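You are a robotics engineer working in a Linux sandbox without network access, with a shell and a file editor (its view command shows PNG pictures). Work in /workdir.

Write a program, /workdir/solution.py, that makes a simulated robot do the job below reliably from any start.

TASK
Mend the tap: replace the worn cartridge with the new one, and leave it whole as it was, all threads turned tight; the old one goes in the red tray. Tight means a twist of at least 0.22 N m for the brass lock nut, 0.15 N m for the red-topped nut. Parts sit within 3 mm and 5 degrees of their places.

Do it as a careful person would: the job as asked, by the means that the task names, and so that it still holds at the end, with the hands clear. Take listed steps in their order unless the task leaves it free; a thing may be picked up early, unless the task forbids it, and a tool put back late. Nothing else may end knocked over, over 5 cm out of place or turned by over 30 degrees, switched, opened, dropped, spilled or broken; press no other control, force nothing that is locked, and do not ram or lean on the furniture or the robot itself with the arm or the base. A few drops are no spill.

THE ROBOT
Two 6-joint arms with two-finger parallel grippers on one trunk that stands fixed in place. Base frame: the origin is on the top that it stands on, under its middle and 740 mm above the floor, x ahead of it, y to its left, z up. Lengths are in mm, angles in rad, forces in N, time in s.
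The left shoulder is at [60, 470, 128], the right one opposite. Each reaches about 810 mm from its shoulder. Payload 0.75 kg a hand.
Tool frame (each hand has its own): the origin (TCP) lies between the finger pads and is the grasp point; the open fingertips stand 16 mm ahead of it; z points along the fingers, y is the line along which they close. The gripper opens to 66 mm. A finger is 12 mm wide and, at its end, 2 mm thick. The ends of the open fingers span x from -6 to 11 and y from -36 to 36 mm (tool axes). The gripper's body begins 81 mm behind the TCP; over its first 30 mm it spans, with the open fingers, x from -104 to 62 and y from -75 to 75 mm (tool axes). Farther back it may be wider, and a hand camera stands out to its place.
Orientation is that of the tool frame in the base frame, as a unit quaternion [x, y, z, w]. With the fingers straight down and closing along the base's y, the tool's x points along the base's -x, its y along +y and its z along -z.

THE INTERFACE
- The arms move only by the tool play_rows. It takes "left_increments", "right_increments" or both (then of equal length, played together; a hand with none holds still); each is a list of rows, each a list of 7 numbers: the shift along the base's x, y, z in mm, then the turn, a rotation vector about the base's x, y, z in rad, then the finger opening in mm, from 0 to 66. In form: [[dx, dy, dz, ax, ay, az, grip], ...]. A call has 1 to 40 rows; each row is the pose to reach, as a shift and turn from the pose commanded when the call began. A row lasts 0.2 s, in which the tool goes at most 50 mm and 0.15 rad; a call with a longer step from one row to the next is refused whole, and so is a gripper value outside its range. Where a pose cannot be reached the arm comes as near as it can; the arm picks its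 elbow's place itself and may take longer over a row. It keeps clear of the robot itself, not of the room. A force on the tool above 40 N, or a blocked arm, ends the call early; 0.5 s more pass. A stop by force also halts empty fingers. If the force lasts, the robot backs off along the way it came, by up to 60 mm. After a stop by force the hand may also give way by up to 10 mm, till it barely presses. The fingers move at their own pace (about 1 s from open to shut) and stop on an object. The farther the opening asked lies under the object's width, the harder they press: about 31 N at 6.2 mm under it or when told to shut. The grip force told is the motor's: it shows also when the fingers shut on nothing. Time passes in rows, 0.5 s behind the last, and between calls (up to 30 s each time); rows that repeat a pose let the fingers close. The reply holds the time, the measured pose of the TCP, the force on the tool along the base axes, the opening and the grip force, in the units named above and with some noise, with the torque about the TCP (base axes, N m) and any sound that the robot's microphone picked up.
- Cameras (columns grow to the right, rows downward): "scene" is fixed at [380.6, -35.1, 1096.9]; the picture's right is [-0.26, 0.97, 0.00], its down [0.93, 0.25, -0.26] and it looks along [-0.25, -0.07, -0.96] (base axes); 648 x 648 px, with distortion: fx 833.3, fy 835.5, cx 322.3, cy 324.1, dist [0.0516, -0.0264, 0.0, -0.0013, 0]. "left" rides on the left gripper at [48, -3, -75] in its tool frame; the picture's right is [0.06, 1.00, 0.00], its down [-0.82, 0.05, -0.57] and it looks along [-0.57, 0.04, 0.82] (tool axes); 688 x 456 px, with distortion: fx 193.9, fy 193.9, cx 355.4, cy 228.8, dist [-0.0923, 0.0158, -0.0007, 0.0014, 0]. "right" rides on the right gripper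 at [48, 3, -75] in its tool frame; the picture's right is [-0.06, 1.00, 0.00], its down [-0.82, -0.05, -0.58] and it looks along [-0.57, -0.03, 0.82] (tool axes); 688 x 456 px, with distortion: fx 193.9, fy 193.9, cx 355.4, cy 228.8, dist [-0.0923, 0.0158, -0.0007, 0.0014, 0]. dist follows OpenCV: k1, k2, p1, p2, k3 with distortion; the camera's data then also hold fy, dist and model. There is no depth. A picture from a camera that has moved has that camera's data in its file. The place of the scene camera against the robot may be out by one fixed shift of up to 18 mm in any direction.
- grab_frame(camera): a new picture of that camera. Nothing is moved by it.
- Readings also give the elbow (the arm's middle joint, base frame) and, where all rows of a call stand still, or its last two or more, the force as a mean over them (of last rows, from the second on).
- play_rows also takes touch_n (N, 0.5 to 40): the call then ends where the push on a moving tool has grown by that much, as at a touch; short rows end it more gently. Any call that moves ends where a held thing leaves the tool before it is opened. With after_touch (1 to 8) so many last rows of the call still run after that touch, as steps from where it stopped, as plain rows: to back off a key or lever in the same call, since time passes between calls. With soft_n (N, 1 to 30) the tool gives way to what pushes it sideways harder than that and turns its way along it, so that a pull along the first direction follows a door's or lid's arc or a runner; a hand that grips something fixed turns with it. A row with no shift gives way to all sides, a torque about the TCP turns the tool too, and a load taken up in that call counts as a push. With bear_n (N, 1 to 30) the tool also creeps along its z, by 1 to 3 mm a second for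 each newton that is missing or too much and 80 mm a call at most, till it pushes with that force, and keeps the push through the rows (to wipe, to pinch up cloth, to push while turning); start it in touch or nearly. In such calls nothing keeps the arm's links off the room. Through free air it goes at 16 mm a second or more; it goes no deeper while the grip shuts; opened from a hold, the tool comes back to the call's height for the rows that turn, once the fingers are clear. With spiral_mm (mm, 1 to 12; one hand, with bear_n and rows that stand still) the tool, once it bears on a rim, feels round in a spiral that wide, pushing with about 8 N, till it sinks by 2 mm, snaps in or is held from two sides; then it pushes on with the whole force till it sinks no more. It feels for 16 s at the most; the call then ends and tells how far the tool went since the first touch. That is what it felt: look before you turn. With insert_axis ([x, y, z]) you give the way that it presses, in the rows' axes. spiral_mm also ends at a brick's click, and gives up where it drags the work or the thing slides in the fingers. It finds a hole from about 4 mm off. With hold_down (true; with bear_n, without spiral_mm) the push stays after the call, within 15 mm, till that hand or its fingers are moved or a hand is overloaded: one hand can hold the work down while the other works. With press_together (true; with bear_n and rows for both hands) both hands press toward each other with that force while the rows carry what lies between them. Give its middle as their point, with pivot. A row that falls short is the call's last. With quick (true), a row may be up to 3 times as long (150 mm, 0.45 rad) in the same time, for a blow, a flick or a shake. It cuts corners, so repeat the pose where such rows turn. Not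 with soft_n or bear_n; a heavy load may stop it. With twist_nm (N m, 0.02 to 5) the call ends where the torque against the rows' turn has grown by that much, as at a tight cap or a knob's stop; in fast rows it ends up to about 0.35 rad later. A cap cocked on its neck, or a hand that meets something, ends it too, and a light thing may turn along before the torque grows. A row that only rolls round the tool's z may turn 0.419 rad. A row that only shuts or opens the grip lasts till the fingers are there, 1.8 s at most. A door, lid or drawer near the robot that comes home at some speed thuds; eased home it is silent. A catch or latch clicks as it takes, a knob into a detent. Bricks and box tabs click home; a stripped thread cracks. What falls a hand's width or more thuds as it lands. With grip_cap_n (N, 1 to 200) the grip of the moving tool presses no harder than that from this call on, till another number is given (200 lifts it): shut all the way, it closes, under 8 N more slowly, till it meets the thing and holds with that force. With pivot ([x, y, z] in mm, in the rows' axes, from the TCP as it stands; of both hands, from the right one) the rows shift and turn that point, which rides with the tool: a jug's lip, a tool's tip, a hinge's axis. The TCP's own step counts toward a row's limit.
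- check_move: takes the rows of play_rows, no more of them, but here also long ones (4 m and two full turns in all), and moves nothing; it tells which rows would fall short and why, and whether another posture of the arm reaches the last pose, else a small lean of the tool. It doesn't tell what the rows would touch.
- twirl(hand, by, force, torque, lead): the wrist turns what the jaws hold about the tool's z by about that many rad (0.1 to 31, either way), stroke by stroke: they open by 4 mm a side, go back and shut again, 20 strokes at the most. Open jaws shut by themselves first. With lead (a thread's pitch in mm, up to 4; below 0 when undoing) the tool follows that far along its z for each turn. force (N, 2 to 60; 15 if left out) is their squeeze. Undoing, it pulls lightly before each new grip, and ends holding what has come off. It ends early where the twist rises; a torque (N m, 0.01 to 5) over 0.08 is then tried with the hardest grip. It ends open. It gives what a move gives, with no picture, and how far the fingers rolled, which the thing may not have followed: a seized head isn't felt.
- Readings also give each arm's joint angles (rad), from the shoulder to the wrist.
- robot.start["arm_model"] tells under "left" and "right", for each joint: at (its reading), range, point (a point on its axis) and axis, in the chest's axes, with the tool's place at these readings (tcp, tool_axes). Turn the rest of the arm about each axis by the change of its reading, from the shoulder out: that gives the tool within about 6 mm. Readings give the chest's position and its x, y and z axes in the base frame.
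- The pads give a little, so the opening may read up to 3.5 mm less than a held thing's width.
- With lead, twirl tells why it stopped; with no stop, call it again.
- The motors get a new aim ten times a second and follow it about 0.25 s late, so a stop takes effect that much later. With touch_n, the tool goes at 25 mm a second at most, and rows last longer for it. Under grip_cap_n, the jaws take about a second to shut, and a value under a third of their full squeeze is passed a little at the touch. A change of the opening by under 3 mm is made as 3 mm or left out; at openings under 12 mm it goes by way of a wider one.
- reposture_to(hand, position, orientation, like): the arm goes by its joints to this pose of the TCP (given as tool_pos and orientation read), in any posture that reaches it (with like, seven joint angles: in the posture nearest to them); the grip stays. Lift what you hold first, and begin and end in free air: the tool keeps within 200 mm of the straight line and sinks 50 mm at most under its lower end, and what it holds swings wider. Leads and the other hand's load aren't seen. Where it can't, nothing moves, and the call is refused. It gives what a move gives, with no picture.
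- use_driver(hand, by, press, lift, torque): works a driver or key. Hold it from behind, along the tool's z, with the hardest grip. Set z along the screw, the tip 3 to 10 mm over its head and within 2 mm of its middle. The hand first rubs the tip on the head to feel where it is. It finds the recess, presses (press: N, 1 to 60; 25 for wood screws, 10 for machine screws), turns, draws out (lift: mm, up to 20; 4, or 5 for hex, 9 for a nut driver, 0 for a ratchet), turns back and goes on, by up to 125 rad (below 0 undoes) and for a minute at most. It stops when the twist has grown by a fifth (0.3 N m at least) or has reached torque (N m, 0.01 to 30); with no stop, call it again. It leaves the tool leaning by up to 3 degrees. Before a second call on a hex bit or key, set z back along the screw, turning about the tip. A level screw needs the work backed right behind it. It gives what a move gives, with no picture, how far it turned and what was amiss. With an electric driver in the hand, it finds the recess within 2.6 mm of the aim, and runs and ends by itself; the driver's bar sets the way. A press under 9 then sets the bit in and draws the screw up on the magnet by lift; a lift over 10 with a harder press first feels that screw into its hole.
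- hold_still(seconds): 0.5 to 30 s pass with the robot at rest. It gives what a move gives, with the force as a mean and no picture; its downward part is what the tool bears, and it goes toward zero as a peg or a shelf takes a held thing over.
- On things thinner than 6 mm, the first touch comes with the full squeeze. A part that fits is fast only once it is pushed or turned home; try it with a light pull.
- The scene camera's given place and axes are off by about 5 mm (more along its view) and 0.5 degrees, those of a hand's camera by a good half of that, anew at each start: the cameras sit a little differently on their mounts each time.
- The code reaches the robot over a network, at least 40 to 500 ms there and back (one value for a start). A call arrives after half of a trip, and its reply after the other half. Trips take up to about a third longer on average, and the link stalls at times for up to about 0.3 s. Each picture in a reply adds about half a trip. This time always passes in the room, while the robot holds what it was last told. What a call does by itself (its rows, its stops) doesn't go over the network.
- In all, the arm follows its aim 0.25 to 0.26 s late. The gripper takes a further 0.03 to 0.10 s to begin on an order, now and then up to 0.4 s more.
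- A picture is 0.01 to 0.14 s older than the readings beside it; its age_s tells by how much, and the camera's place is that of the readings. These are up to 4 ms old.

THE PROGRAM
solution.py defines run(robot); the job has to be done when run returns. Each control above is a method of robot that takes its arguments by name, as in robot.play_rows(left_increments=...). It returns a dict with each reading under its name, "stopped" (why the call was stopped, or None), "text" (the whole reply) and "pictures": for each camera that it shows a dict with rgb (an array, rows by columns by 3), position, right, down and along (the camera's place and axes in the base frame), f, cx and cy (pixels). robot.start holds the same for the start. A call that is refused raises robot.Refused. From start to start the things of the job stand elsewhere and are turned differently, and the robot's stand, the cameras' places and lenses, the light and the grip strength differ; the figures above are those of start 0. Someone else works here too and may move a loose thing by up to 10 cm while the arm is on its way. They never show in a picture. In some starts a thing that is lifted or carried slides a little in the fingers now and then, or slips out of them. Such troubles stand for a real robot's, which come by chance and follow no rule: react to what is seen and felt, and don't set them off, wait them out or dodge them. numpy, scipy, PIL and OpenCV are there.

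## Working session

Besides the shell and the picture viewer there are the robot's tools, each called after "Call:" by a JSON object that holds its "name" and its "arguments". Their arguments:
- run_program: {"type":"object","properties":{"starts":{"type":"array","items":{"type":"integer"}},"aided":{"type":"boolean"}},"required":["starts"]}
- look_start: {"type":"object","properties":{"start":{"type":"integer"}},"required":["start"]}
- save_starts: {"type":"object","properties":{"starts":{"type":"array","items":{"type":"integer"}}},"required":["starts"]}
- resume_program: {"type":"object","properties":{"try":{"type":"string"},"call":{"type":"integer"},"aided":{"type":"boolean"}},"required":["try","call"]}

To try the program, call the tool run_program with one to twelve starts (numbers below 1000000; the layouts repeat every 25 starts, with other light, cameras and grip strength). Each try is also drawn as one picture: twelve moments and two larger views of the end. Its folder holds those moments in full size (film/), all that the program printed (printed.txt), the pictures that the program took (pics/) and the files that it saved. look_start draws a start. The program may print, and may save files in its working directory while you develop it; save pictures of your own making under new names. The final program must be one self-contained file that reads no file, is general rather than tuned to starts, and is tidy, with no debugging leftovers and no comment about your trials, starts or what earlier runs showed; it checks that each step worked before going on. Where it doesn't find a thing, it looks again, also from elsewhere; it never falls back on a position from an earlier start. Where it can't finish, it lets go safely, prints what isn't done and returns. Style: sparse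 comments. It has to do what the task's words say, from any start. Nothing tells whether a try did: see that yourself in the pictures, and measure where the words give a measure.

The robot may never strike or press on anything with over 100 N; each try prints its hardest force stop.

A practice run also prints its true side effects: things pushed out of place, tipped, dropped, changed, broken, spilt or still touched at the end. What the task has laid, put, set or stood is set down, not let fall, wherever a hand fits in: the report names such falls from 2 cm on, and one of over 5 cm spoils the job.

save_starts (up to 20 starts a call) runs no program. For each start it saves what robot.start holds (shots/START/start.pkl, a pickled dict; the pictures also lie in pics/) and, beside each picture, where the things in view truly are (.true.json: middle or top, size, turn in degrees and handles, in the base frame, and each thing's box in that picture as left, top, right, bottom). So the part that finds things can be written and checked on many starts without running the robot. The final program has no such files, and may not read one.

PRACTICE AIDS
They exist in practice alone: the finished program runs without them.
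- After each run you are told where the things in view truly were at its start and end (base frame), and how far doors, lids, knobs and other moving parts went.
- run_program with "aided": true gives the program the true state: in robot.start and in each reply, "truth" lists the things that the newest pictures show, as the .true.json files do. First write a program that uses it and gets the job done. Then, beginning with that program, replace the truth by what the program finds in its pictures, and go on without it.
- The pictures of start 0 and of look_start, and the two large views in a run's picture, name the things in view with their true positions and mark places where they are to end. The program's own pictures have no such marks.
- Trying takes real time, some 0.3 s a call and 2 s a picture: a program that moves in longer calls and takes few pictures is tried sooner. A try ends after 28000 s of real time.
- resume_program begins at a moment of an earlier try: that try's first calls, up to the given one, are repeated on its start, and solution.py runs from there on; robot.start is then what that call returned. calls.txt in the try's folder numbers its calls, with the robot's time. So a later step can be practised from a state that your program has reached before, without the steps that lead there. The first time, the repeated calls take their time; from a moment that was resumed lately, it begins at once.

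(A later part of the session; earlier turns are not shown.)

View /workdir/tmp/a.png

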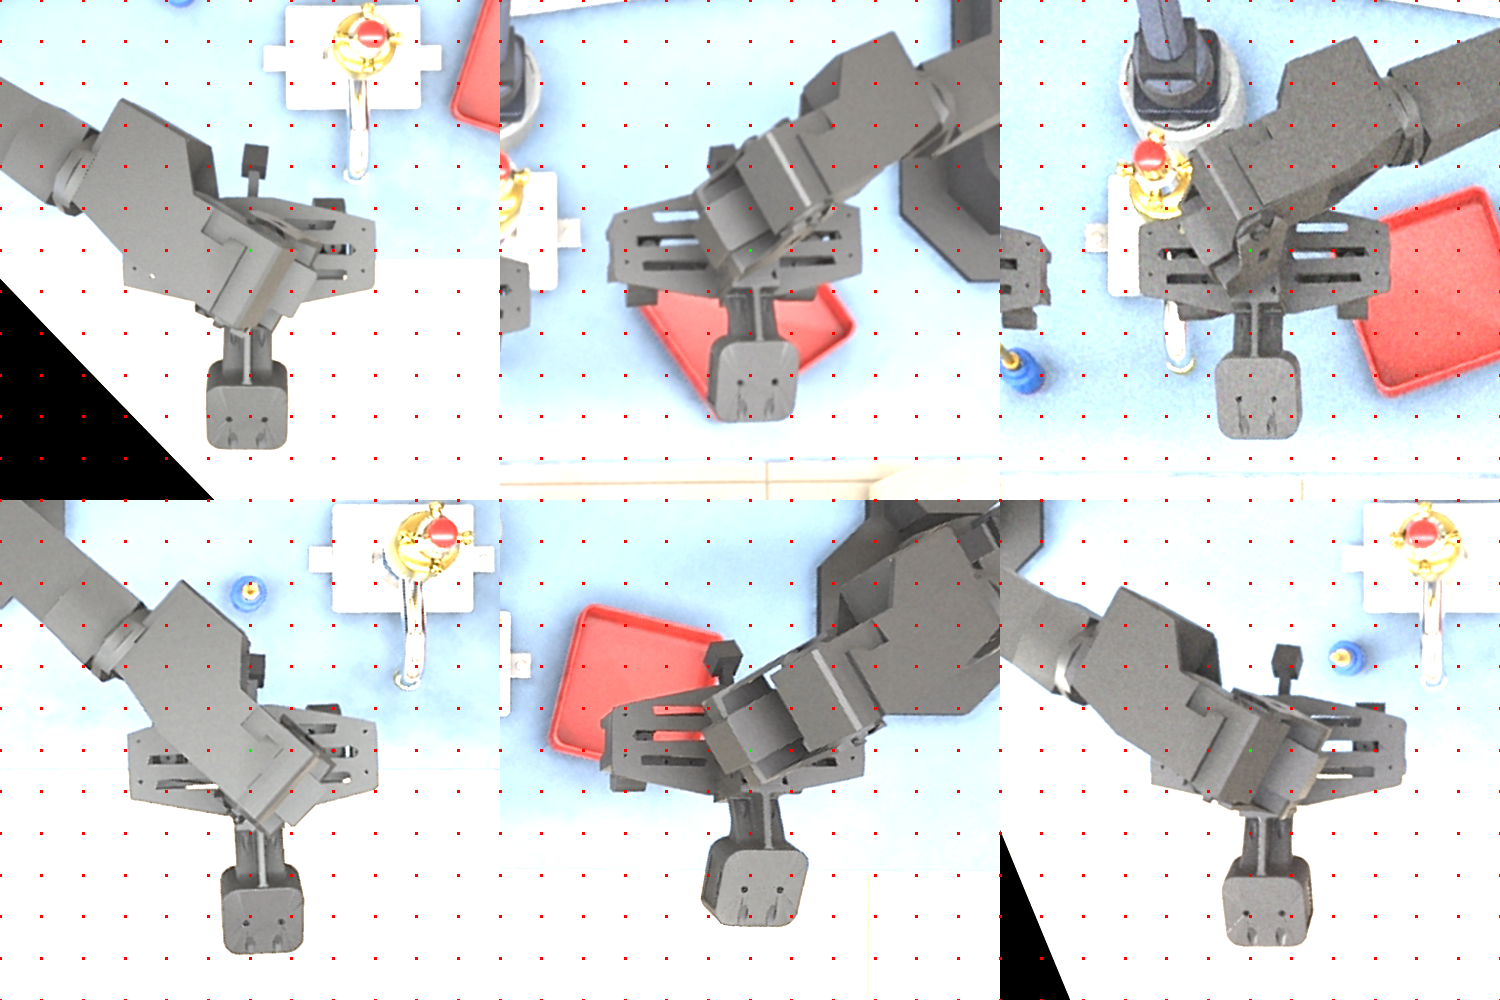

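View /workdir/tmp/z.png

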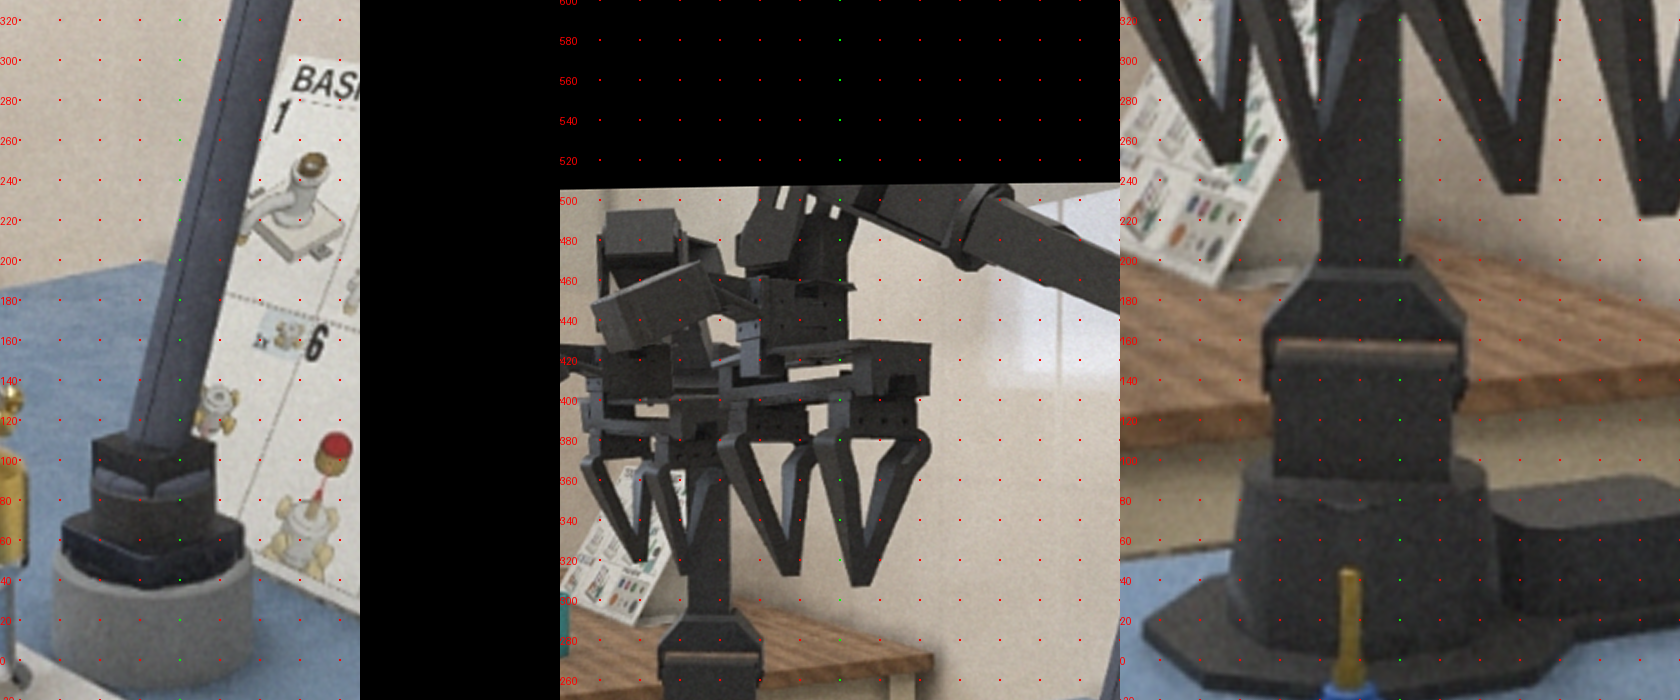

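```bash
cd /workdir; cat mk.sh; wc -l dev/*; cat dev/p0_const.py dev/p1_kin.py dev/p2_cam.py
```

```text
#!/bin/bash
cd /workdir; cat dev/p[0-9]*.py dev/x_harness.py dev/x_common.py "$1" > solution.py; python3 -c "import ast;ast.parse(open('solution.py').read())"
   26 dev/e1.py
   22 dev/e10.py
   18 dev/e11.py
   25 dev/e12.py
   16 dev/e13.py
    9 dev/e14.py
   22 dev/e15.py
   25 dev/e16.py
   19 dev/e17.py
   46 dev/e18.py
   12 dev/e2.py
   17 dev/e3.py
   19 dev/e4.py
   19 dev/e5.py
   17 dev/e6.py
   22 dev/e7.py
   27 dev/e8.py
   19 dev/e9.py
   19 dev/p0_const.py
   68 dev/p1_kin.py
   51 dev/p2_cam.py
   81 dev/p3_edges.py
   98 dev/p3b_shapes.py
  195 dev/p4_arm.py
   57 dev/x_common.py
   58 dev/x_harness.py
 1007 total
import cv2
import numpy as np
from scipy import ndimage as ndi
from scipy.optimize import least_squares
from scipy.spatial.transform import Rotation as Rot

SIDE = {'right': 1.0, 'left': -1.0}
UP = np.array([0.0, 0.0, 1.0])
TOOL_LENGTH = 199.7
STIFFNESS = np.array([70.0, 160.0, 165.0, 80.0, 75.0, 21.0])
LAG = np.array([[-0.39, -1.85, -1.55, -0.09, -0.12, -0.13], [0.39, 1.1, 1.2, 0.09, 0.12, 0.13]]) / STIFFNESS

TABLE = np.array([114.0, 134.0, 156.0])
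PLATE = (49.5, 64.5, 13.5)
RED_RIM = (11.75, 166.0)


class Trouble(Exception):
    """A step failed and the job cannot go on."""


def rz(a):
    c, s = np.cos(a), np.sin(a)
    return np.array([[c, -s, 0], [s, c, 0], [0, 0, 1.0]])


def ry(a):
    c, s = np.cos(a), np.sin(a)
    return np.array([[c, 0, s], [0, 1.0, 0], [-s, 0, c]])


def rotm(w):
    return Rot.from_rotvec(w).as_matrix()


def rotv(R):
    return Rot.from_matrix(R).as_rotvec()


def down(yaw):
    return rz(yaw) @ ry(np.pi)


def wrap(a, period=2 * np.pi):
    return (a + period / 2) % period - period / 2


def shoulder(hand):
    return np.array([60.0, -470.0 * SIDE[hand], 128.0])


def chain(hand, q):
    s = SIDE[hand]
    R1 = rz(s * q[0])
    R3 = R1 @ ry(q[1] + q[2])
    R4 = R3 @ rz(s * q[3])
    R5 = R4 @ ry(q[4])
    S = shoulder(hand)
    E = S + R1 @ ry(q[1]) @ [59.55, 0, 300.0]
    W = E + 300.0 * R3[:, 2]
    axes = np.array([s * UP, R1[:, 1], R1[:, 1], s * R3[:, 2], R4[:, 1], s * R5[:, 2]])
    return W + TOOL_LENGTH * R5[:, 2], R5 @ rz(s * q[5]), axes, np.array([S, S, E, W, W, W])


def fk(hand, q):
    return chain(hand, q)[:2]


def jacobian(hand, q):
    p, _, axes, points = chain(hand, q)
    return np.vstack([np.cross(axes, p - points).T, axes.T])


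def ik(hand, p, R, roll=0.0):
    """Elbow-up joint angles for a tool pose, the wrist roll nearest to `roll`; None if out of reach."""
    s = SIDE[hand]
    w = p - TOOL_LENGTH * R[:, 2] - shoulder(hand)
    upper, fore, d = np.hypot(59.55, 300.0), 300.0, np.linalg.norm(w)
    if not 60 < d < upper + fore:
        return None
    waist = np.arctan2(w[1], w[0])
    line = np.arctan2(np.hypot(w[0], w[1]), w[2])
    q1 = line - np.arccos((upper ** 2 + d * d - fore ** 2) / (2 * upper * d)) - np.arctan2(59.55, 300.0)
    q12 = line + np.arccos((fore ** 2 + d * d - upper ** 2) / (2 * fore * d))
    M = (rz(waist) @ ry(q12)).T @ R
    a, c = np.arctan2(M[1, 2], M[0, 2]), np.arctan2(M[2, 1], -M[2, 0])
    return np.array([s * waist, q1, q12 - q1, s * a, np.arccos(np.clip(M[2, 2], -1, 1)), roll + wrap(s * c - roll)])


class View:
    """One picture with its lens and the camera pose that goes with it."""

    def __init__(self, pic):
        self.develop(np.asarray(pic['rgb']).astype(np.float32))
        u, _, vt = np.linalg.svd(np.array([pic['right'], pic['down'], pic['along']], float).T)
        self.pose = np.array(pic['position'], float), u @ vt
        self.f = np.array([pic['f'], pic.get('fy', pic['f'])], float)
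        self.c = np.array([pic['cx'], pic['cy']], float)
        self.dist = np.array(pic.get('dist', np.zeros(5)), float)

    def develop(self, rgb):
        """Takes out the camera's brightness and colour cast, with the blue table top as the reference."""
        some = rgb[::4, ::4].reshape(-1, 3)
        some = some[(abs(blueness(some) - 0.17) < 0.11) & (some[:, 1] > 80)]
        self.rgb = rgb * (TABLE / np.median(some, 0)).astype(np.float32) if len(some) > 200 else rgb
        self.tint = cv2.GaussianBlur(self.rgb @ np.float32([[0.2, 0.9, 0], [0.2, -0.9, 1], [0.2, 0, -1]]), (0, 0), 0.5)

    def project(self, P, pose=None):
        p, R = pose or self.pose
        X = (np.asarray(P, float) - p) @ R
        n = np.clip(X[..., :2] / np.maximum(X[..., 2:], 1e-3), -3, 3)
        x, y = n[..., 0], n[..., 1]
        k1, k2, p1, p2, k3 = self.dist
        r2 = x * x + y * y
        g = 1 + r2 * (k1 + r2 * (k2 + r2 * k3))
        bent = [x * g + 2 * p1 * x * y + p2 * (r2 + 2 * x * x), y * g + p1 * (r2 + 2 * y * y) + 2 * p2 * x * y]
        return np.stack(bent, -1) * self.f + self.c

    def rays(self, uv, pose=None):
        target = (np.reshape(uv, (-1, 2)) - self.c) / self.f
        n = target.copy()
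        for _ in range(25):
            n += target - (self.project(np.c_[n, np.ones(len(n))], (np.zeros(3), np.eye(3))) - self.c) / self.f
        return np.c_[n, np.ones(len(n))] @ (pose or self.pose)[1].T

    def on_level(self, uv, z, pose=None):
        p, d = (pose or self.pose)[0], self.rays(uv, pose)
        return p + d * ((z - p[2]) / np.minimum(d[:, 2], -1e-3))[:, None]

    def inside(self, uv, margin=0):
        rows, cols = self.rgb.shape[:2]
        return (uv[..., 0] >= margin) & (uv[..., 0] < cols - margin) & (uv[..., 1] >= margin) & (uv[..., 1] < rows - margin)

    def sample(self, uv, img=None):
        img = self.rgb if img is None else img
        if img.ndim == 3:
            return np.stack([self.sample(uv, img[..., k]) for k in range(3)], -1)
        return ndi.map_coordinates(img, [uv[..., 1], uv[..., 0]], order=1, mode='nearest')
```

```bash
cd /workdir; cat dev/p3_edges.py dev/p3b_shapes.py
```

```text
def ring(radius, z, n=32):
    a = np.arange(n) * 2 * np.pi / n
    out = np.c_[np.cos(a), np.sin(a), 0 * a]
    return out * radius + z * UP, out


def plate_outline():
    ends = [([s * PLATE[0], y, PLATE[2]], [s, 0, 0]) for s in (-1, 1) for y in np.arange(-58, 59, 4.0) if abs(y) > 13]
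    sides = [([x, s * PLATE[1], PLATE[2]], [0, s, 0]) for s in (-1, 1) for x in np.arange(-44, 45, 3.0) if abs(x) > 16]
    return tuple(np.array(part, float) for part in zip(*(ends + sides)))


def finger_outline(opening):
    """Points and directions of the fingertips' silhouette in the tool frame, and the finger of each."""
    tip, heel = np.array([9.34, opening / 2 - 0.03, 16.56]), np.array([-2.51, opening / 2 + 1.02, 19.49])
    back, face = np.array([0.169, 0.546, -1]), np.array([-0.168, 0, -1])
    one = [(tip + back * t, -back) for t in np.arange(4, 17, 2.0)]
    one += [(tip + (heel - tip) * t, heel - tip) for t in (0.3, 0.45, 0.6, 0.75)]
    one += [(heel + face * t, face) for t in np.arange(4, 25, 2.5)]
    P, T = (np.array(part) for part in zip(*one))
    return np.vstack([P, P * [1, -1, 1]]), np.vstack([T, T * [1, -1, 1]]), np.repeat([1, -1], len(P))


def normals(view, pose, P, out):
    """Pixels of points on a level outline, and the outline's outward normals in the picture."""
    uv = view.project(P, pose)
    t = view.project(P + 0.2 * np.cross(UP, out), pose) - uv
    n = np.c_[t[:, 1], -t[:, 0]]
    n /= np.linalg.norm(n, axis=1)[:, None] + 1e-9
    return uv, n * np.sign((n * (view.project(P + 0.2 * out, pose) - uv)).sum(1))[:, None]


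def blueness(c):
    return (c[..., 2] - c[..., 0]) / (c[..., 2] + c[..., 0] + 1)


def plate_step(c, inner, outer):
    ok = (blueness(outer) > blueness(inner) + 0.07) & (abs(blueness(inner)) < 0.14) & (inner[..., 0] > outer[..., 0] + 20)
    return c[..., 0], ok & (outer[..., 2] > 0.35 * inner[..., 2])


def red_step(c, inner, outer):
    return c[..., 0] - c[..., 1], (inner[..., 0] > 1.8 * inner[..., 1]) & (outer[..., 0] < 1.6 * outer[..., 1] + 20)


def finger_step(c, inner, outer):
    return -c.mean(-1), (outer.min(-1) > inner.max(-1) + 20) & (np.ptp(inner, axis=-1) < 25)


def find_edges(view, uv, n, reach, step, least=6.0):
    """Strongest fall of step's signal along each normal: which were found, and their pixels."""
    s = np.arange(-reach - 3, reach + 3.01, 0.25)
    c = view.sample(uv[:, None] + n[:, None] * s[:, None])
    signal, ok = step(c, np.roll(c, 10, 1), np.roll(c, -10, 1))
    g = -4 * ndi.gaussian_filter1d(signal, 3, axis=1, order=1)
    peak = ok & (g >= np.roll(g, 1, 1)) & (g > np.roll(g, -1, 1)) & (abs(s) <= reach) & (g > least)
    k, r = np.clip(np.argmax(np.where(peak, g, -1), 1), 1, len(s) - 2), np.arange(len(uv))
    shift = s[k] + 0.125 * (g[r, k - 1] - g[r, k + 1]) / np.minimum(g[r, k - 1] - 2 * g[r, k] + g[r, k + 1], -1e-6)
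    return peak[r, k] & view.inside(uv, 6), uv + n * np.clip(shift, -reach - 1, reach + 1)[:, None]


def best_shift(view, uv, n, reach, signal):
    """The whole-pixel shift that puts an outline on the clearest fall of signal."""
    g = np.arange(-reach, reach + 1)
    shifts = np.stack(np.meshgrid(g, g), -1).reshape(-1, 1, 2)
    fall = view.sample(uv + shifts - 2 * n, signal) - view.sample(uv + shifts + 2 * n, signal)
    return shifts[np.clip(fall, -40, 40).sum(1).argmax(), 0]


def red_mask(rgb):
    c = rgb.astype(np.float32)
    return (c[..., 0] > 1.75 * c[..., 1]) & (c[..., 0] > 1.6 * c[..., 2]) & (c[..., 0] > 60) & (c[..., 1] < 1.6 * c[..., 2] + 10)


def blobs(mask, least, most):
    """Filled patches of a mask, as arrays of pixels."""
    labels, count = ndi.label(ndi.binary_fill_holes(ndi.binary_closing(mask)))
    sizes = np.bincount(labels.ravel())
    return [np.argwhere(labels == k)[:, ::-1].astype(float) for k in range(1, count + 1) if least <= sizes[k] <= most]


def lathe(profile, creases=(), n=48):
    """Edge elements of a turned solid: point, direction, the normals either side, and whether it always shows."""
    profile = np.array(profile, float)
    a = np.arange(n) * 2 * np.pi / n

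    def spin(r, z, lag=0.0):
        return np.c_[r * np.cos(a + lag), r * np.sin(a + lag), z + 0 * a]

    runs = np.diff(profile, axis=0)
    faces = runs[:, ::-1] * [1, -1] / np.linalg.norm(runs, axis=1)[:, None]
    rows = []
    for k, (run, face) in enumerate(zip(runs, faces)):
        if k:
            thin = max(1, round(14 / profile[k, 0]))
            rows.append(np.c_[spin(*profile[k]), spin(1, 0, np.pi / 2), spin(*faces[k - 1]), spin(*face), [k in creases] * n][::thin])
        count = int(np.linalg.norm(run) / 2.2) if face[0] > 0.1 else 0
        for t in (np.arange(count) + 0.5) / max(count, 1):
            rows.append(np.c_[spin(*(profile[k] + t * run)), spin(*run), spin(*face, -np.pi / n), spin(*face, np.pi / n), 0 * a])
    return np.vstack(rows)


class Shape:
    """A turned part in its own frame: origin in the middle of its foot, z along its axis."""

    def __init__(self, profile, creases=(), knob=None):
        self.profile = np.array(profile, float)
        self.height = self.profile[:, 1].max()
        self.elements = lathe(profile, creases)
        for k in range(4 if knob else 0):
            turn = rz(k * np.pi / 2) @ ry(np.pi / 2)
            e = lathe(knob[1], n=24)
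            e[:, :12] = (e[:, :12].reshape(-1, 4, 3) @ turn.T).reshape(-1, 12)
            e[:, 2] += knob[0]
            self.elements = np.vstack([self.elements, e])

    def shows(self, P, eye):
        """Which points the part itself does not hide."""
        ray = (eye - P) / np.linalg.norm(eye - P, axis=1)[:, None]
        X = P[:, None] + ray[:, None] * np.arange(1.0, 60, 2.0)[:, None]
        wall = self.profile[1:-1]
        radius = np.interp(X[..., 2], wall[:, 1] + 1e-3 * np.arange(len(wall)), wall[:, 0], 0, 0)
        return ~(np.hypot(X[..., 0], X[..., 1]) < radius - 0.3).any(1)

    def outline(self, eye):
        """Points and directions of the edges seen from eye."""
        e = self.elements
        a, b = (((eye - e[:, :3]) * e[:, k:k + 3]).sum(1) > 0 for k in (6, 9))
        e = e[(a != b) | (a & (e[:, 12] > 0))]
        e = e[self.shows(e[:, :3], eye)]
        return e[:, :3], e[:, 3:6]


def colour_edges(view, uv, n, reach):
    """The clearest change of colour along each normal: which were found, and their pixels."""
    s = np.arange(-reach - 1, reach + 1.01, 0.25)
    c = view.sample(uv[:, None] + n[:, None] * s[:, None], view.tint)
    g = np.linalg.norm(np.gradient(c, 0.25, axis=1), axis=2)
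    g = ndi.gaussian_filter1d(g, 2, axis=1, mode='nearest')
    peak = (g >= np.roll(g, 1, 1)) & (g > np.roll(g, -1, 1)) & (abs(s) <= reach) & (g > 3.5)
    k = np.clip(np.where(peak, g / (1 + (s / reach) ** 2), -1).argmax(1), 1, len(s) - 2)
    r = np.arange(len(uv))
    shift = s[k] + 0.125 * (g[r, k - 1] - g[r, k + 1]) / np.minimum(g[r, k - 1] - 2 * g[r, k] + g[r, k + 1], -1e-6)
    return peak[r, k] & view.inside(uv, 4), uv + n * np.clip(shift, -reach, reach)[:, None]


def traced(view, shape, p, R):
    """A posed shape's visible edges: points in its own frame, their pixels and normals."""
    P, T = shape.outline((view.pose[0] - p) @ R)
    uv = view.project(P @ R.T + p)
    t = view.project((P + 0.02 * T) @ R.T + p) - uv
    return P, uv, t[:, ::-1] * [1, -1] / (np.linalg.norm(t, axis=1)[:, None] + 1e-9)


def fit_shape(view, shape, p, R, spread, reaches=(4, 2.5, 1.5)):
    """Refines a pose on the picture's edges; spread is how far its shift and turn may be out.

    Returns the pose and the share of the outline that lies on an edge.
    """
    x, spread = np.zeros(6), np.asarray(spread, float)

    def posed(x):
        return p + x[:3], rotm(x[3:]) @ R

    def gaps(x):
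        q, Q = posed(x)
        return ((view.project(P @ Q.T + q) - uv) * n).sum(1)

    for reach in reaches:
        P, uv, n = traced(view, shape, *posed(x))
        found, uv = colour_edges(view, uv, n, reach)
        J = np.array([(gaps(x + d) - gaps(x)) * 100 for d in np.diag(spread) / 100]).T
        for _ in range(6):
            e = gaps(x)
            w = found / (1 + (e / (0.25 * reach)) ** 2)
            x -= spread * np.linalg.solve((J.T * w) @ J + np.eye(6), (J.T * w) @ e + x / spread)
    return *posed(x), float(np.mean(found & (abs(gaps(x)) < 0.8)))
```

```bash
cd /workdir; cat dev/p4_arm.py
```

```text
def sag(q):
    """How far gravity pulls the joints past their command."""
    forearm = np.sin(q[1] + q[2])
    return np.array([0, 0.009 * forearm + 0.012 * np.sin(q[1] + 0.2), 0.011 * forearm, 0, 0, 0])


class Arm:
    """One arm, worked in the tap's frame (origin on the table under its axis).

    cal holds the tap's place and turn, the joints' reading errors and the camera's mounting error.
    """

    SPREAD = np.r_[30, 30, 8, 0.1, 0.005, [0.035] * 5, 3, 3, 3, [0.005] * 3]

    def __init__(self, robot, hand, tap):
        self.robot, self.hand = robot, hand
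        self.prior = np.r_[tap[0], tap[1], 0, tap[2], np.zeros(12)]
        self.cal = self.prior.copy()
        self.sightings = []
        self.q = np.array(robot.start[hand + '_joint angles'])[[0, 1, 3, 4, 5, 6]]
        self.read(robot.start)
        self.aim = self.felt_aim()
        self.grip = 66.0
        s = SIDE[hand]
        self.mount = np.array([47.6, 2.9 * s, -75.1]), Rot.from_matrix(
            [[-0.06 * s, -0.8168, -0.5738], [0.9982, -0.0493 * s, -0.0343 * s], [0, -0.5749, 0.8182]]).as_matrix()

    def joints_at(self, p, R, guess):
        q = ik(self.hand, p, R, guess[5])
        return guess if q is None or abs(q - guess).max() > 0.1 else q

    def read(self, reply):
        h = self.hand
        told = np.array(reply[h + '_joint angles'])[[0, 1, 3, 4, 5, 6]]
        self.q = self.joints_at(np.array(reply[h + '_tool_pos']), Rot.from_quat(reply[h + '_orientation']).as_matrix(), told)
        self.opening = reply[h + '_opening']
        self.force = np.array(reply.get(h + '_mean force', reply[h + '_ft_force']))
        self.torque = np.array(reply[h + '_ft_torque'])
        self.reply = reply

    def tool(self, q=None, cal=None):
        cal = self.cal if cal is None else cal
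        p, R = fk(self.hand, (self.q if q is None else q) + cal[4:10])
        back = rz(-cal[3])
        return back @ (p - cal[:3]), back @ R

    def eye(self, cal=None):
        cal = self.cal if cal is None else cal
        return self.mount[0] + cal[10:13], rotm(cal[13:]) @ self.mount[1]

    def camera(self, q, cal=None):
        (p, R), (e, E) = self.tool(q, cal), self.eye(cal)
        return p + R @ e, R @ E

    def from_base(self, p):
        return (np.asarray(p, float) - self.cal[:3]) @ rz(self.cal[3])

    def solve(self, p, R, roll=None):
        turn = rz(self.cal[3])
        q = ik(self.hand, turn @ p + self.cal[:3], turn @ R, self.q[5] if roll is None else roll)
        return None if q is None else q - self.cal[4:10]

    def felt_aim(self):
        """The joints' command as the motors' effort shows it."""
        _, _, axes, points = chain(self.hand, self.q)
        effort = np.r_[np.cross(axes[:3], points[3] - points[:3]) @ self.force / 1000, axes[3:] @ self.torque]
        return self.q - sag(self.q) - effort / STIFFNESS

    def led(self, path):
        """Commands for a path of joint angles, each ahead by the lag that friction will cause."""
        lead = np.clip(self.aim + sag(self.q) - self.q, *LAG)
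        last, aims = self.q.copy(), []
        for q in path:
            moves = abs(q - last) > 4e-4
            lead = np.where(moves, np.where(q > last, LAG[1], LAG[0]), lead)
            last = np.where(moves, q, last)
            aims.append(q - sag(q) + lead)
        return aims

    def send(self, aims, grip=None, rest=2, free=False, **options):
        self.grip = self.grip if grip is None else grip
        p0, R0 = fk(self.hand, self.aim)
        poses = [fk(self.hand, aim) for aim in aims + aims[-1:] * rest]
        rows = [[float(v) for v in (*(p - p0), *rotv(R @ R0.T), self.grip)] for p, R in poses]
        self.read(self.robot.play_rows(**{self.hand + '_increments': rows}, **options))
        trust = 1.0 if self.reply['stopped'] else 0.5 * free
        self.aim = aims[-1] + trust * (self.felt_aim() - aims[-1])
        return self.reply['stopped']

    def play(self, path, grip=None, rest=2, **options):
        return self.send(self.led(path), grip, rest, **options)

    def slack(self, grip=None):
        """Takes the load off the joints where they stand."""
        self.send([self.q - sag(self.q) + LAG.mean(0)], rest=1)
        if grip is not None:
            self.fingers(grip)

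    def fingers(self, grip):
        self.send([self.aim], grip)

    def yaw(self):
        R = self.tool()[1]
        return np.arctan2(-R[1, 0], -R[0, 0])

    def roll(self, by, step=0.38, **options):
        """Turns the hand about its axis, anticlockwise as seen from above."""
        by *= -SIDE[self.hand]
        n = int(np.ceil(abs(by) / step))
        start = np.r_[self.aim[:5], self.q[5] + LAG[int(by > 0), 5]]
        return self.send([start + np.r_[0, 0, 0, 0, 0, by * (k + 1) / n] for k in range(n)], **options)

    def line(self, p, R, speed, ease=True):
        p0, R0 = self.tool()
        turn = rotv(R @ R0.T)
        n = max(np.linalg.norm(p - p0) / (0.2 * speed), np.linalg.norm(turn) / 0.13) * (1.6 if ease else 1)
        n = int(np.clip(np.ceil(n), 1, 200))
        path, roll = [], self.q[5]
        for t in np.arange(1, n + 1) / n:
            t = t * t * (3 - 2 * t) if ease else t
            q = self.solve(p0 + (p - p0) * t, rotm(turn * t) @ R0, roll)
            if q is None:
                raise Trouble('a pose is out of reach of the %s arm' % self.hand)
            path.append(q)
            roll = q[5]
        return path

    def move(self, p, R=None, speed=150.0, grip=None, tol=None):
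        """Straight move through free air; with tol, nudges until the tool is that near."""
        p, R = np.asarray(p, float), self.tool()[1] if R is None else R
        path = self.line(p, R, speed)
        for k in range(0, len(path), 36):
            if self.play(path[k:k + 36], grip, free=True):
                raise Trouble('the %s arm was stopped: %s' % (self.hand, self.reply['stopped']))
        if tol:
            self.settle(p, R, tol)

    def settle(self, p, R, tol):
        goal = self.solve(p, R)
        for _ in range(8):
            now, Rn = self.tool()
            if np.linalg.norm((now - p) * [1, 1, 0.7]) < tol and np.linalg.norm(rotv(Rn @ R.T)) < 0.012 * tol:
                break
            self.play([self.q + (goal - self.q) * 0.5, goal], rest=2, free=True)

    def look(self):
        view = View(self.robot.grab_frame(camera=self.hand)['pictures'][self.hand])
        R = view.pose[1] @ self.mount[1].T
        view.q = self.joints_at(view.pose[0] - R @ self.mount[0], R, self.q)
        view.opening = self.opening
        view.pose = self.camera(view.q)
        return view

    def misfit(self, cal):
        out = [(cal - self.prior) / self.SPREAD]
        for view, of_fingers, P, uv, n in self.sightings:
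            pose = self.eye(cal) if of_fingers else self.camera(view.q, cal)
            out.append(((view.project(P, pose) - uv) * n).sum(1) / (0.6 if of_fingers else 0.4))
        return np.concatenate(out)

    def refit(self):
        self.cal = least_squares(self.misfit, self.cal, loss='soft_l1', x_scale=self.SPREAD, max_nfev=15).x

    def sight_fingers(self, view):
        P, T, finger = finger_outline(view.opening)
        uv = view.project(P, self.eye())
        t = view.project(P + 0.05 * T, self.eye()) - uv
        n = np.c_[-t[:, 1], t[:, 0]] * finger[:, None]
        n /= np.linalg.norm(n, axis=1)[:, None]
        dark = -view.rgb.mean(2)
        for s in (1, -1):
            uv[finger == s] += best_shift(view, uv[finger == s], n[finger == s], 22, dark)
        found, uv = find_edges(view, uv, n, 3, finger_step)
        self.sightings.append((view, True, P[found], uv[found], n[found]))

    def sight_tap(self, view, with_nut):
        """Adds the plate's outline (and the red nut's rim) in a picture to the calibration."""
        outlines = [(plate_outline(), plate_step, view.rgb[..., 0])]
        if with_nut:
            outlines.append((ring(*RED_RIM), red_step, view.rgb[..., 0] - view.rgb[..., 1]))
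        known = len(self.sightings)
        fresh = not any(not s[1] for s in self.sightings)
        for search, reach in ((60, 8), (8, 5), (0, 3), (0, 2)) if fresh else ((8, 4), (0, 2)):
            del self.sightings[known:]
            for (P, out), step, signal in outlines:
                uv, n = normals(view, self.camera(view.q), P, out)
                if search:
                    uv += best_shift(view, uv, n, search, signal)
                found, uv = find_edges(view, uv, n, reach, step)
                self.sightings.append((view, False, P[found], uv[found], n[found]))
            self.refit()
        view.pose = self.camera(view.q)
        return [int((abs(((view.project(P) - uv) * n).sum(1)) < 0.7).sum()) for _, _, P, uv, n in self.sightings[known:]]
```

```bash
cd /workdir; cat dev/x_harness.py dev/x_common.py dev/e1.py; cat tmp/lib.py
```

```text
import pickle, os, time
np.set_printoptions(precision=2, suppress=True, linewidth=200)
VIEWS = []

class Counted:
    def __init__(self, robot, n=0):
        self._r, self.n, self.start, self.Refused = robot, n, robot.start, robot.Refused
    def __getattr__(self, name):
        f = getattr(self._r, name)
        def call(*a, **k):
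            self.n += 1
            return f(*a, **k)
        return call

def keep(label, view):
    VIEWS.append(dict(label=label, **{k: v for k, v in view.__dict__.items() if k not in ('rgb', 'tint', 'raw', 'classes')}, rgb=getattr(view, 'raw', np.clip(view.rgb, 0, 255)).astype(np.uint8)))
    pickle.dump(VIEWS, open('views.pkl', 'wb'))
    return view

def say(arm, label):
    p, R = arm.tool()
    r, h = arm.reply, arm.hand
    print('#%d t=%.1f %-14s p=%s tilt=%s yaw=%.1f open=%.1f gf=%.1f F=%s M=%s dev=%s %s' % (
        arm.robot.n, r['t'], label, p, np.degrees(R[:2, 2]), np.degrees(np.arctan2(-R[1, 0], -R[0, 0])), arm.opening, r[h + '_grip_force'], arm.force,
        r[h + '_ft_torque'], np.round((arm.aim + sag(arm.q) - arm.q) * 1e3), (r['stopped'] or '')[:40]))
    extra = [l for l in r['text'].split('\n') if not l.startswith(('left_', 'right_', 'chest', 't:', 'stopped')) and 'joints allow' not in l]
    if extra: print('      ', extra)

def save(name, *arms):
    st = []
    for a in arms:
        d = dict(a.__dict__); d.pop('robot'); d['reply'] = {k: v for k, v in d['reply'].items() if k != 'pictures'}
        d['sightings'] = [({k: v for k, v in s[0].__dict__.items() if k not in ('rgb', 'tint', 'raw', 'classes')},) + s[1:] for s in d['sightings']]
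        st.append(d)
    pickle.dump((arms[0].robot.n, st), open(name + '.pkl', 'wb'))
    print('SAVED', name, 'at call', arms[0].robot.n)

def mkview(d):
    v = View.__new__(View); v.__dict__.update(d)
    if 'rgb' in d: v.develop(v.rgb.astype(np.float32))
    return v

def load(robot, path):
    n, st = pickle.load(open(path, 'rb'))
    robot = Counted(robot, n)
    out = []
    for d in st:
        a = Arm.__new__(Arm); a.__dict__.update(d); a.robot = robot
        a.sightings = [(mkview(s[0]),) + s[1:] for s in a.sightings]
        a.read(robot.start)
        out.append(a)
    return out

def truth(view_or_reply, *names):
    for t in view_or_reply.get('truth', []):
        if not names or any(n in t['name'] for n in names): print('      TRUTH', {k: v for k, v in t.items() if k != 'box'})

def nutpos(arm, v):
    x = np.array([0, 0, 166.0])
    P0, out = ring(RED_RIM[0], 0)
    for search, reach in ((12, 4), (0, 2)):
        uv, n = normals(v, v.pose, P0 + x, out)
        if search: uv += best_shift(v, uv, n, search, v.rgb[..., 0] - v.rgb[..., 1])
        ok, uv = find_edges(v, uv, n, reach, red_step)
        x = least_squares(lambda x: ((v.project(P0[ok] + x) - uv[ok]) * n[ok]).sum(1), x, loss='soft_l1', f_scale=0.4).x
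    return x, ok.sum()


def yaw_of(arm):
    R = arm.tool()[1]
    return np.arctan2(-R[1, 0], -R[0, 0])

def lower(arm, goal, R, step=2.0, lag=2.5, speed=15):
    """Down in small steps until the tool stays behind."""
    p = arm.tool()[0]
    z = p[2]
    base = arm.aim.copy()
    while z > goal[2]:
        z -= step
        q = arm.solve(np.r_[goal[:2], z], R)
        arm.play([q], rest=1)
        if arm.tool()[0][2] - z > lag: say(arm, 'landed'); return True
    return False

def park(arm, xy, z, yaw, grip):
    R = down(yaw)
    p = arm.tool()[0]
    arm.move(np.r_[xy, p[2]], R)
    arm.move(np.r_[xy, z + 40], R)
    arm.move(np.r_[xy, z + 7], R); say(arm, 'hover')
    lower(arm, np.r_[xy, z - 12], R)
    keep('down', arm.look())
    arm.slack(grip); say(arm, 'released')
    arm.move(np.r_[xy, z + 60], R)
    keep('left', arm.look())
    arm.move(np.r_[xy, 200], R)

def inspect(arm, label, z):
    for p, R in [((10, 0, z), down(0)), ((-25, 0, z - 10), down(0)), ((0, -25, z - 10), down(1.57)), ((0, -60, z - 30), rotm([0.6, 0, 0]) @ down(1.57)), ((0, 0, z + 10), down(0.8))]:
        arm.move(p, R); keep(label, arm.look())

def descend(arm, xy, z, R, speed=10, touch=12):
    path = arm.line(np.r_[xy, z], R, speed, ease=False)
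    return arm.play(path, rest=2, touch_n=touch)

def steps_down(arm, xy, z0, z1, R, step=2.0, lag=6, label='step'):
    z = z0
    while z > z1:
        z -= step
        arm.play([arm.solve(np.r_[xy, z], R)], rest=3)
        say(arm, '%s %.1f' % (label, z))
        if arm.tool()[0][2] - z > lag: return True
    return False

def run(robot):
    print(os.getcwd(), os.path.exists('/workdir/dev/e1.py'))
    robot = Counted(robot)
    T = [t for t in robot.start['truth'] if t['name'] == 'cross handle'][0]['centre']
    arm = Arm(robot, 'right', (T[0], T[1], 0))
    for k, (p, yaw) in enumerate([((20, -20, 260), 0), ((0, 0, 230), 1.3), ((0, 0, 215), -0.8), ((0, 0, 200), 0.3)]):
        arm.move(p, down(yaw)); say(arm, 'view')
        v = arm.look(); arm.sight_fingers(v)
        if k == 0: arm.refit()
        print(arm.sight_tap(v, True)); keep('cal', v)
    print(arm.cal[:3], np.degrees(arm.cal[3:10]), arm.cal[10:13], np.degrees(arm.cal[13:]))
    for p in [(0, 0, 195), (1, 0, 195), (0, 1, 195), (-3, -3, 200), (0, 0, 190)]:
        arm.move(p, down(0), grip=40); say(arm, 'move')
        arm.settle(np.array(p), down(0), 0.4); say(arm, 'settled')
    save('s0', arm)
    arm.move((0, 0, 171), down(0), speed=30, tol=0.4); say(arm, 'at nut')
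    keep('at nut', arm.look())
    arm.play([arm.q], grip=0, rest=5); say(arm, 'closed')
    keep('closed', arm.look())
    save('s1', arm)
    arm.read(robot.twirl(hand='right', by=-3.0, force=30, lead=-1.5)); say(arm, 'twirl')
    keep('twirl', arm.look())
    arm.read(robot.twirl(hand='right', by=-6.28, force=30, lead=-1.5)); say(arm, 'twirl')
    keep('twirl', arm.look())
    save('s2', arm)
import pickle,sys,json,glob,os
from PIL import Image, ImageDraw
for _f in sorted(glob.glob('/workdir/dev/p[0-9]*.py')): exec(open(_f).read())
np.set_printoptions(precision=2,suppress=True,linewidth=200)
def start(s):
    d=pickle.load(open(f'/workdir/shots/{s}/start.pkl','rb'))
    t={th['name']:th for th in json.load(open(f'/workdir/shots/{s}/pics/000_scene.true.json'))['things']}
    return d,t
def u8(a): return np.clip(a,0,255).astype(np.uint8)
def ortho(v,c,z,half,res=0.25,pose=None):
    g=np.arange(-half,half,res)
    X,Y=np.meshgrid(g,g,indexing='ij')
    P=np.stack([X+c[0],Y+c[1],0*X+z],-1)
    uv=v.project(P,pose).astype(np.float32)
    return u8(cv2.remap(v.rgb,uv[...,0],uv[...,1],cv2.INTER_CUBIC))
def tile(ims,cols,out,labels=None):
    ims=[Image.fromarray(u8(np.ascontiguousarray(i))) if isinstance(i,np.ndarray) else i for i in ims]
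    w=max(i.width for i in ims);h=max(i.height for i in ims)
    M=Image.new('RGB',(w*cols,h*((len(ims)+cols-1)//cols)))
    for i,im in enumerate(ims):
        M.paste(im,((i%cols)*w,(i//cols)*h))
        if labels: ImageDraw.Draw(M).text(((i%cols)*w+3,(i//cols)*h+3),str(labels[i]),fill=(255,0,255),font_size=16)
    M.save(out)
def zoom(v,box,sc,pts=(),lines=()):
    x0,y0,x1,y1=[int(b) for b in box]
    im=Image.fromarray(u8(v.rgb if hasattr(v,'rgb') else v)).crop((x0,y0,x1,y1)).resize((int((x1-x0)*sc),int((y1-y0)*sc)),Image.BICUBIC)
    d=ImageDraw.Draw(im)
    for uv,col in pts:
        for u,w in np.reshape(uv,(-1,2)):
            x,y=(u-x0+.5)*sc,(w-y0+.5)*sc
            d.ellipse((x-1.2,y-1.2,x+1.2,y+1.2),fill=col)
    for uv,col in lines:
        d.line([((u-x0+.5)*sc,(w-y0+.5)*sc) for u,w in uv],fill=col)
    return im
def side(v,c,z0,z1,half,res=0.2,pose=None,grid=10):
    p=(pose or v.pose)[0]
    n=np.array([c[0]-p[0],c[1]-p[1],0.]);n/=np.linalg.norm(n);t=np.array([n[1],-n[0],0])
    Z,A=np.meshgrid(np.arange(z1,z0,-res),np.arange(-half,half,res),indexing='ij')
    P=np.array([c[0],c[1],0.])+A[...,None]*t+Z[...,None]*UP
    uv=v.project(P,pose).astype(np.float32)
    im=Image.fromarray(u8(cv2.remap(v.rgb,uv[...,0],uv[...,1],cv2.INTER_CUBIC))); dr=ImageDraw.Draw(im)
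    for z in range(int(np.ceil(z0/grid))*grid,z1+1,grid):
        dr.text((0,(z1-z)/res-5),str(z),fill=(255,0,0))
        for a in range(-half//grid*grid,half+1,grid):
            x,y=(a+half)/res,(z1-z)/res
            dr.rectangle((x-1,y-1,x,y),fill=(255,0,0) if a else (0,255,0))
    return im
class Fake:
    Refused=Exception
    def __init__(s,start): s.start=start
def replay_view(arm,pic,reply):
    arm.read(reply); arm.robot.grab_frame=lambda camera:{'pictures':{camera:pic}}
    return arm.look()
exec(open('/workdir/dev/x_harness.py').read())
def views(run): return [mkview(d) for d in pickle.load(open(f'/workdir/runs/{run}/views.pkl','rb'))]
```

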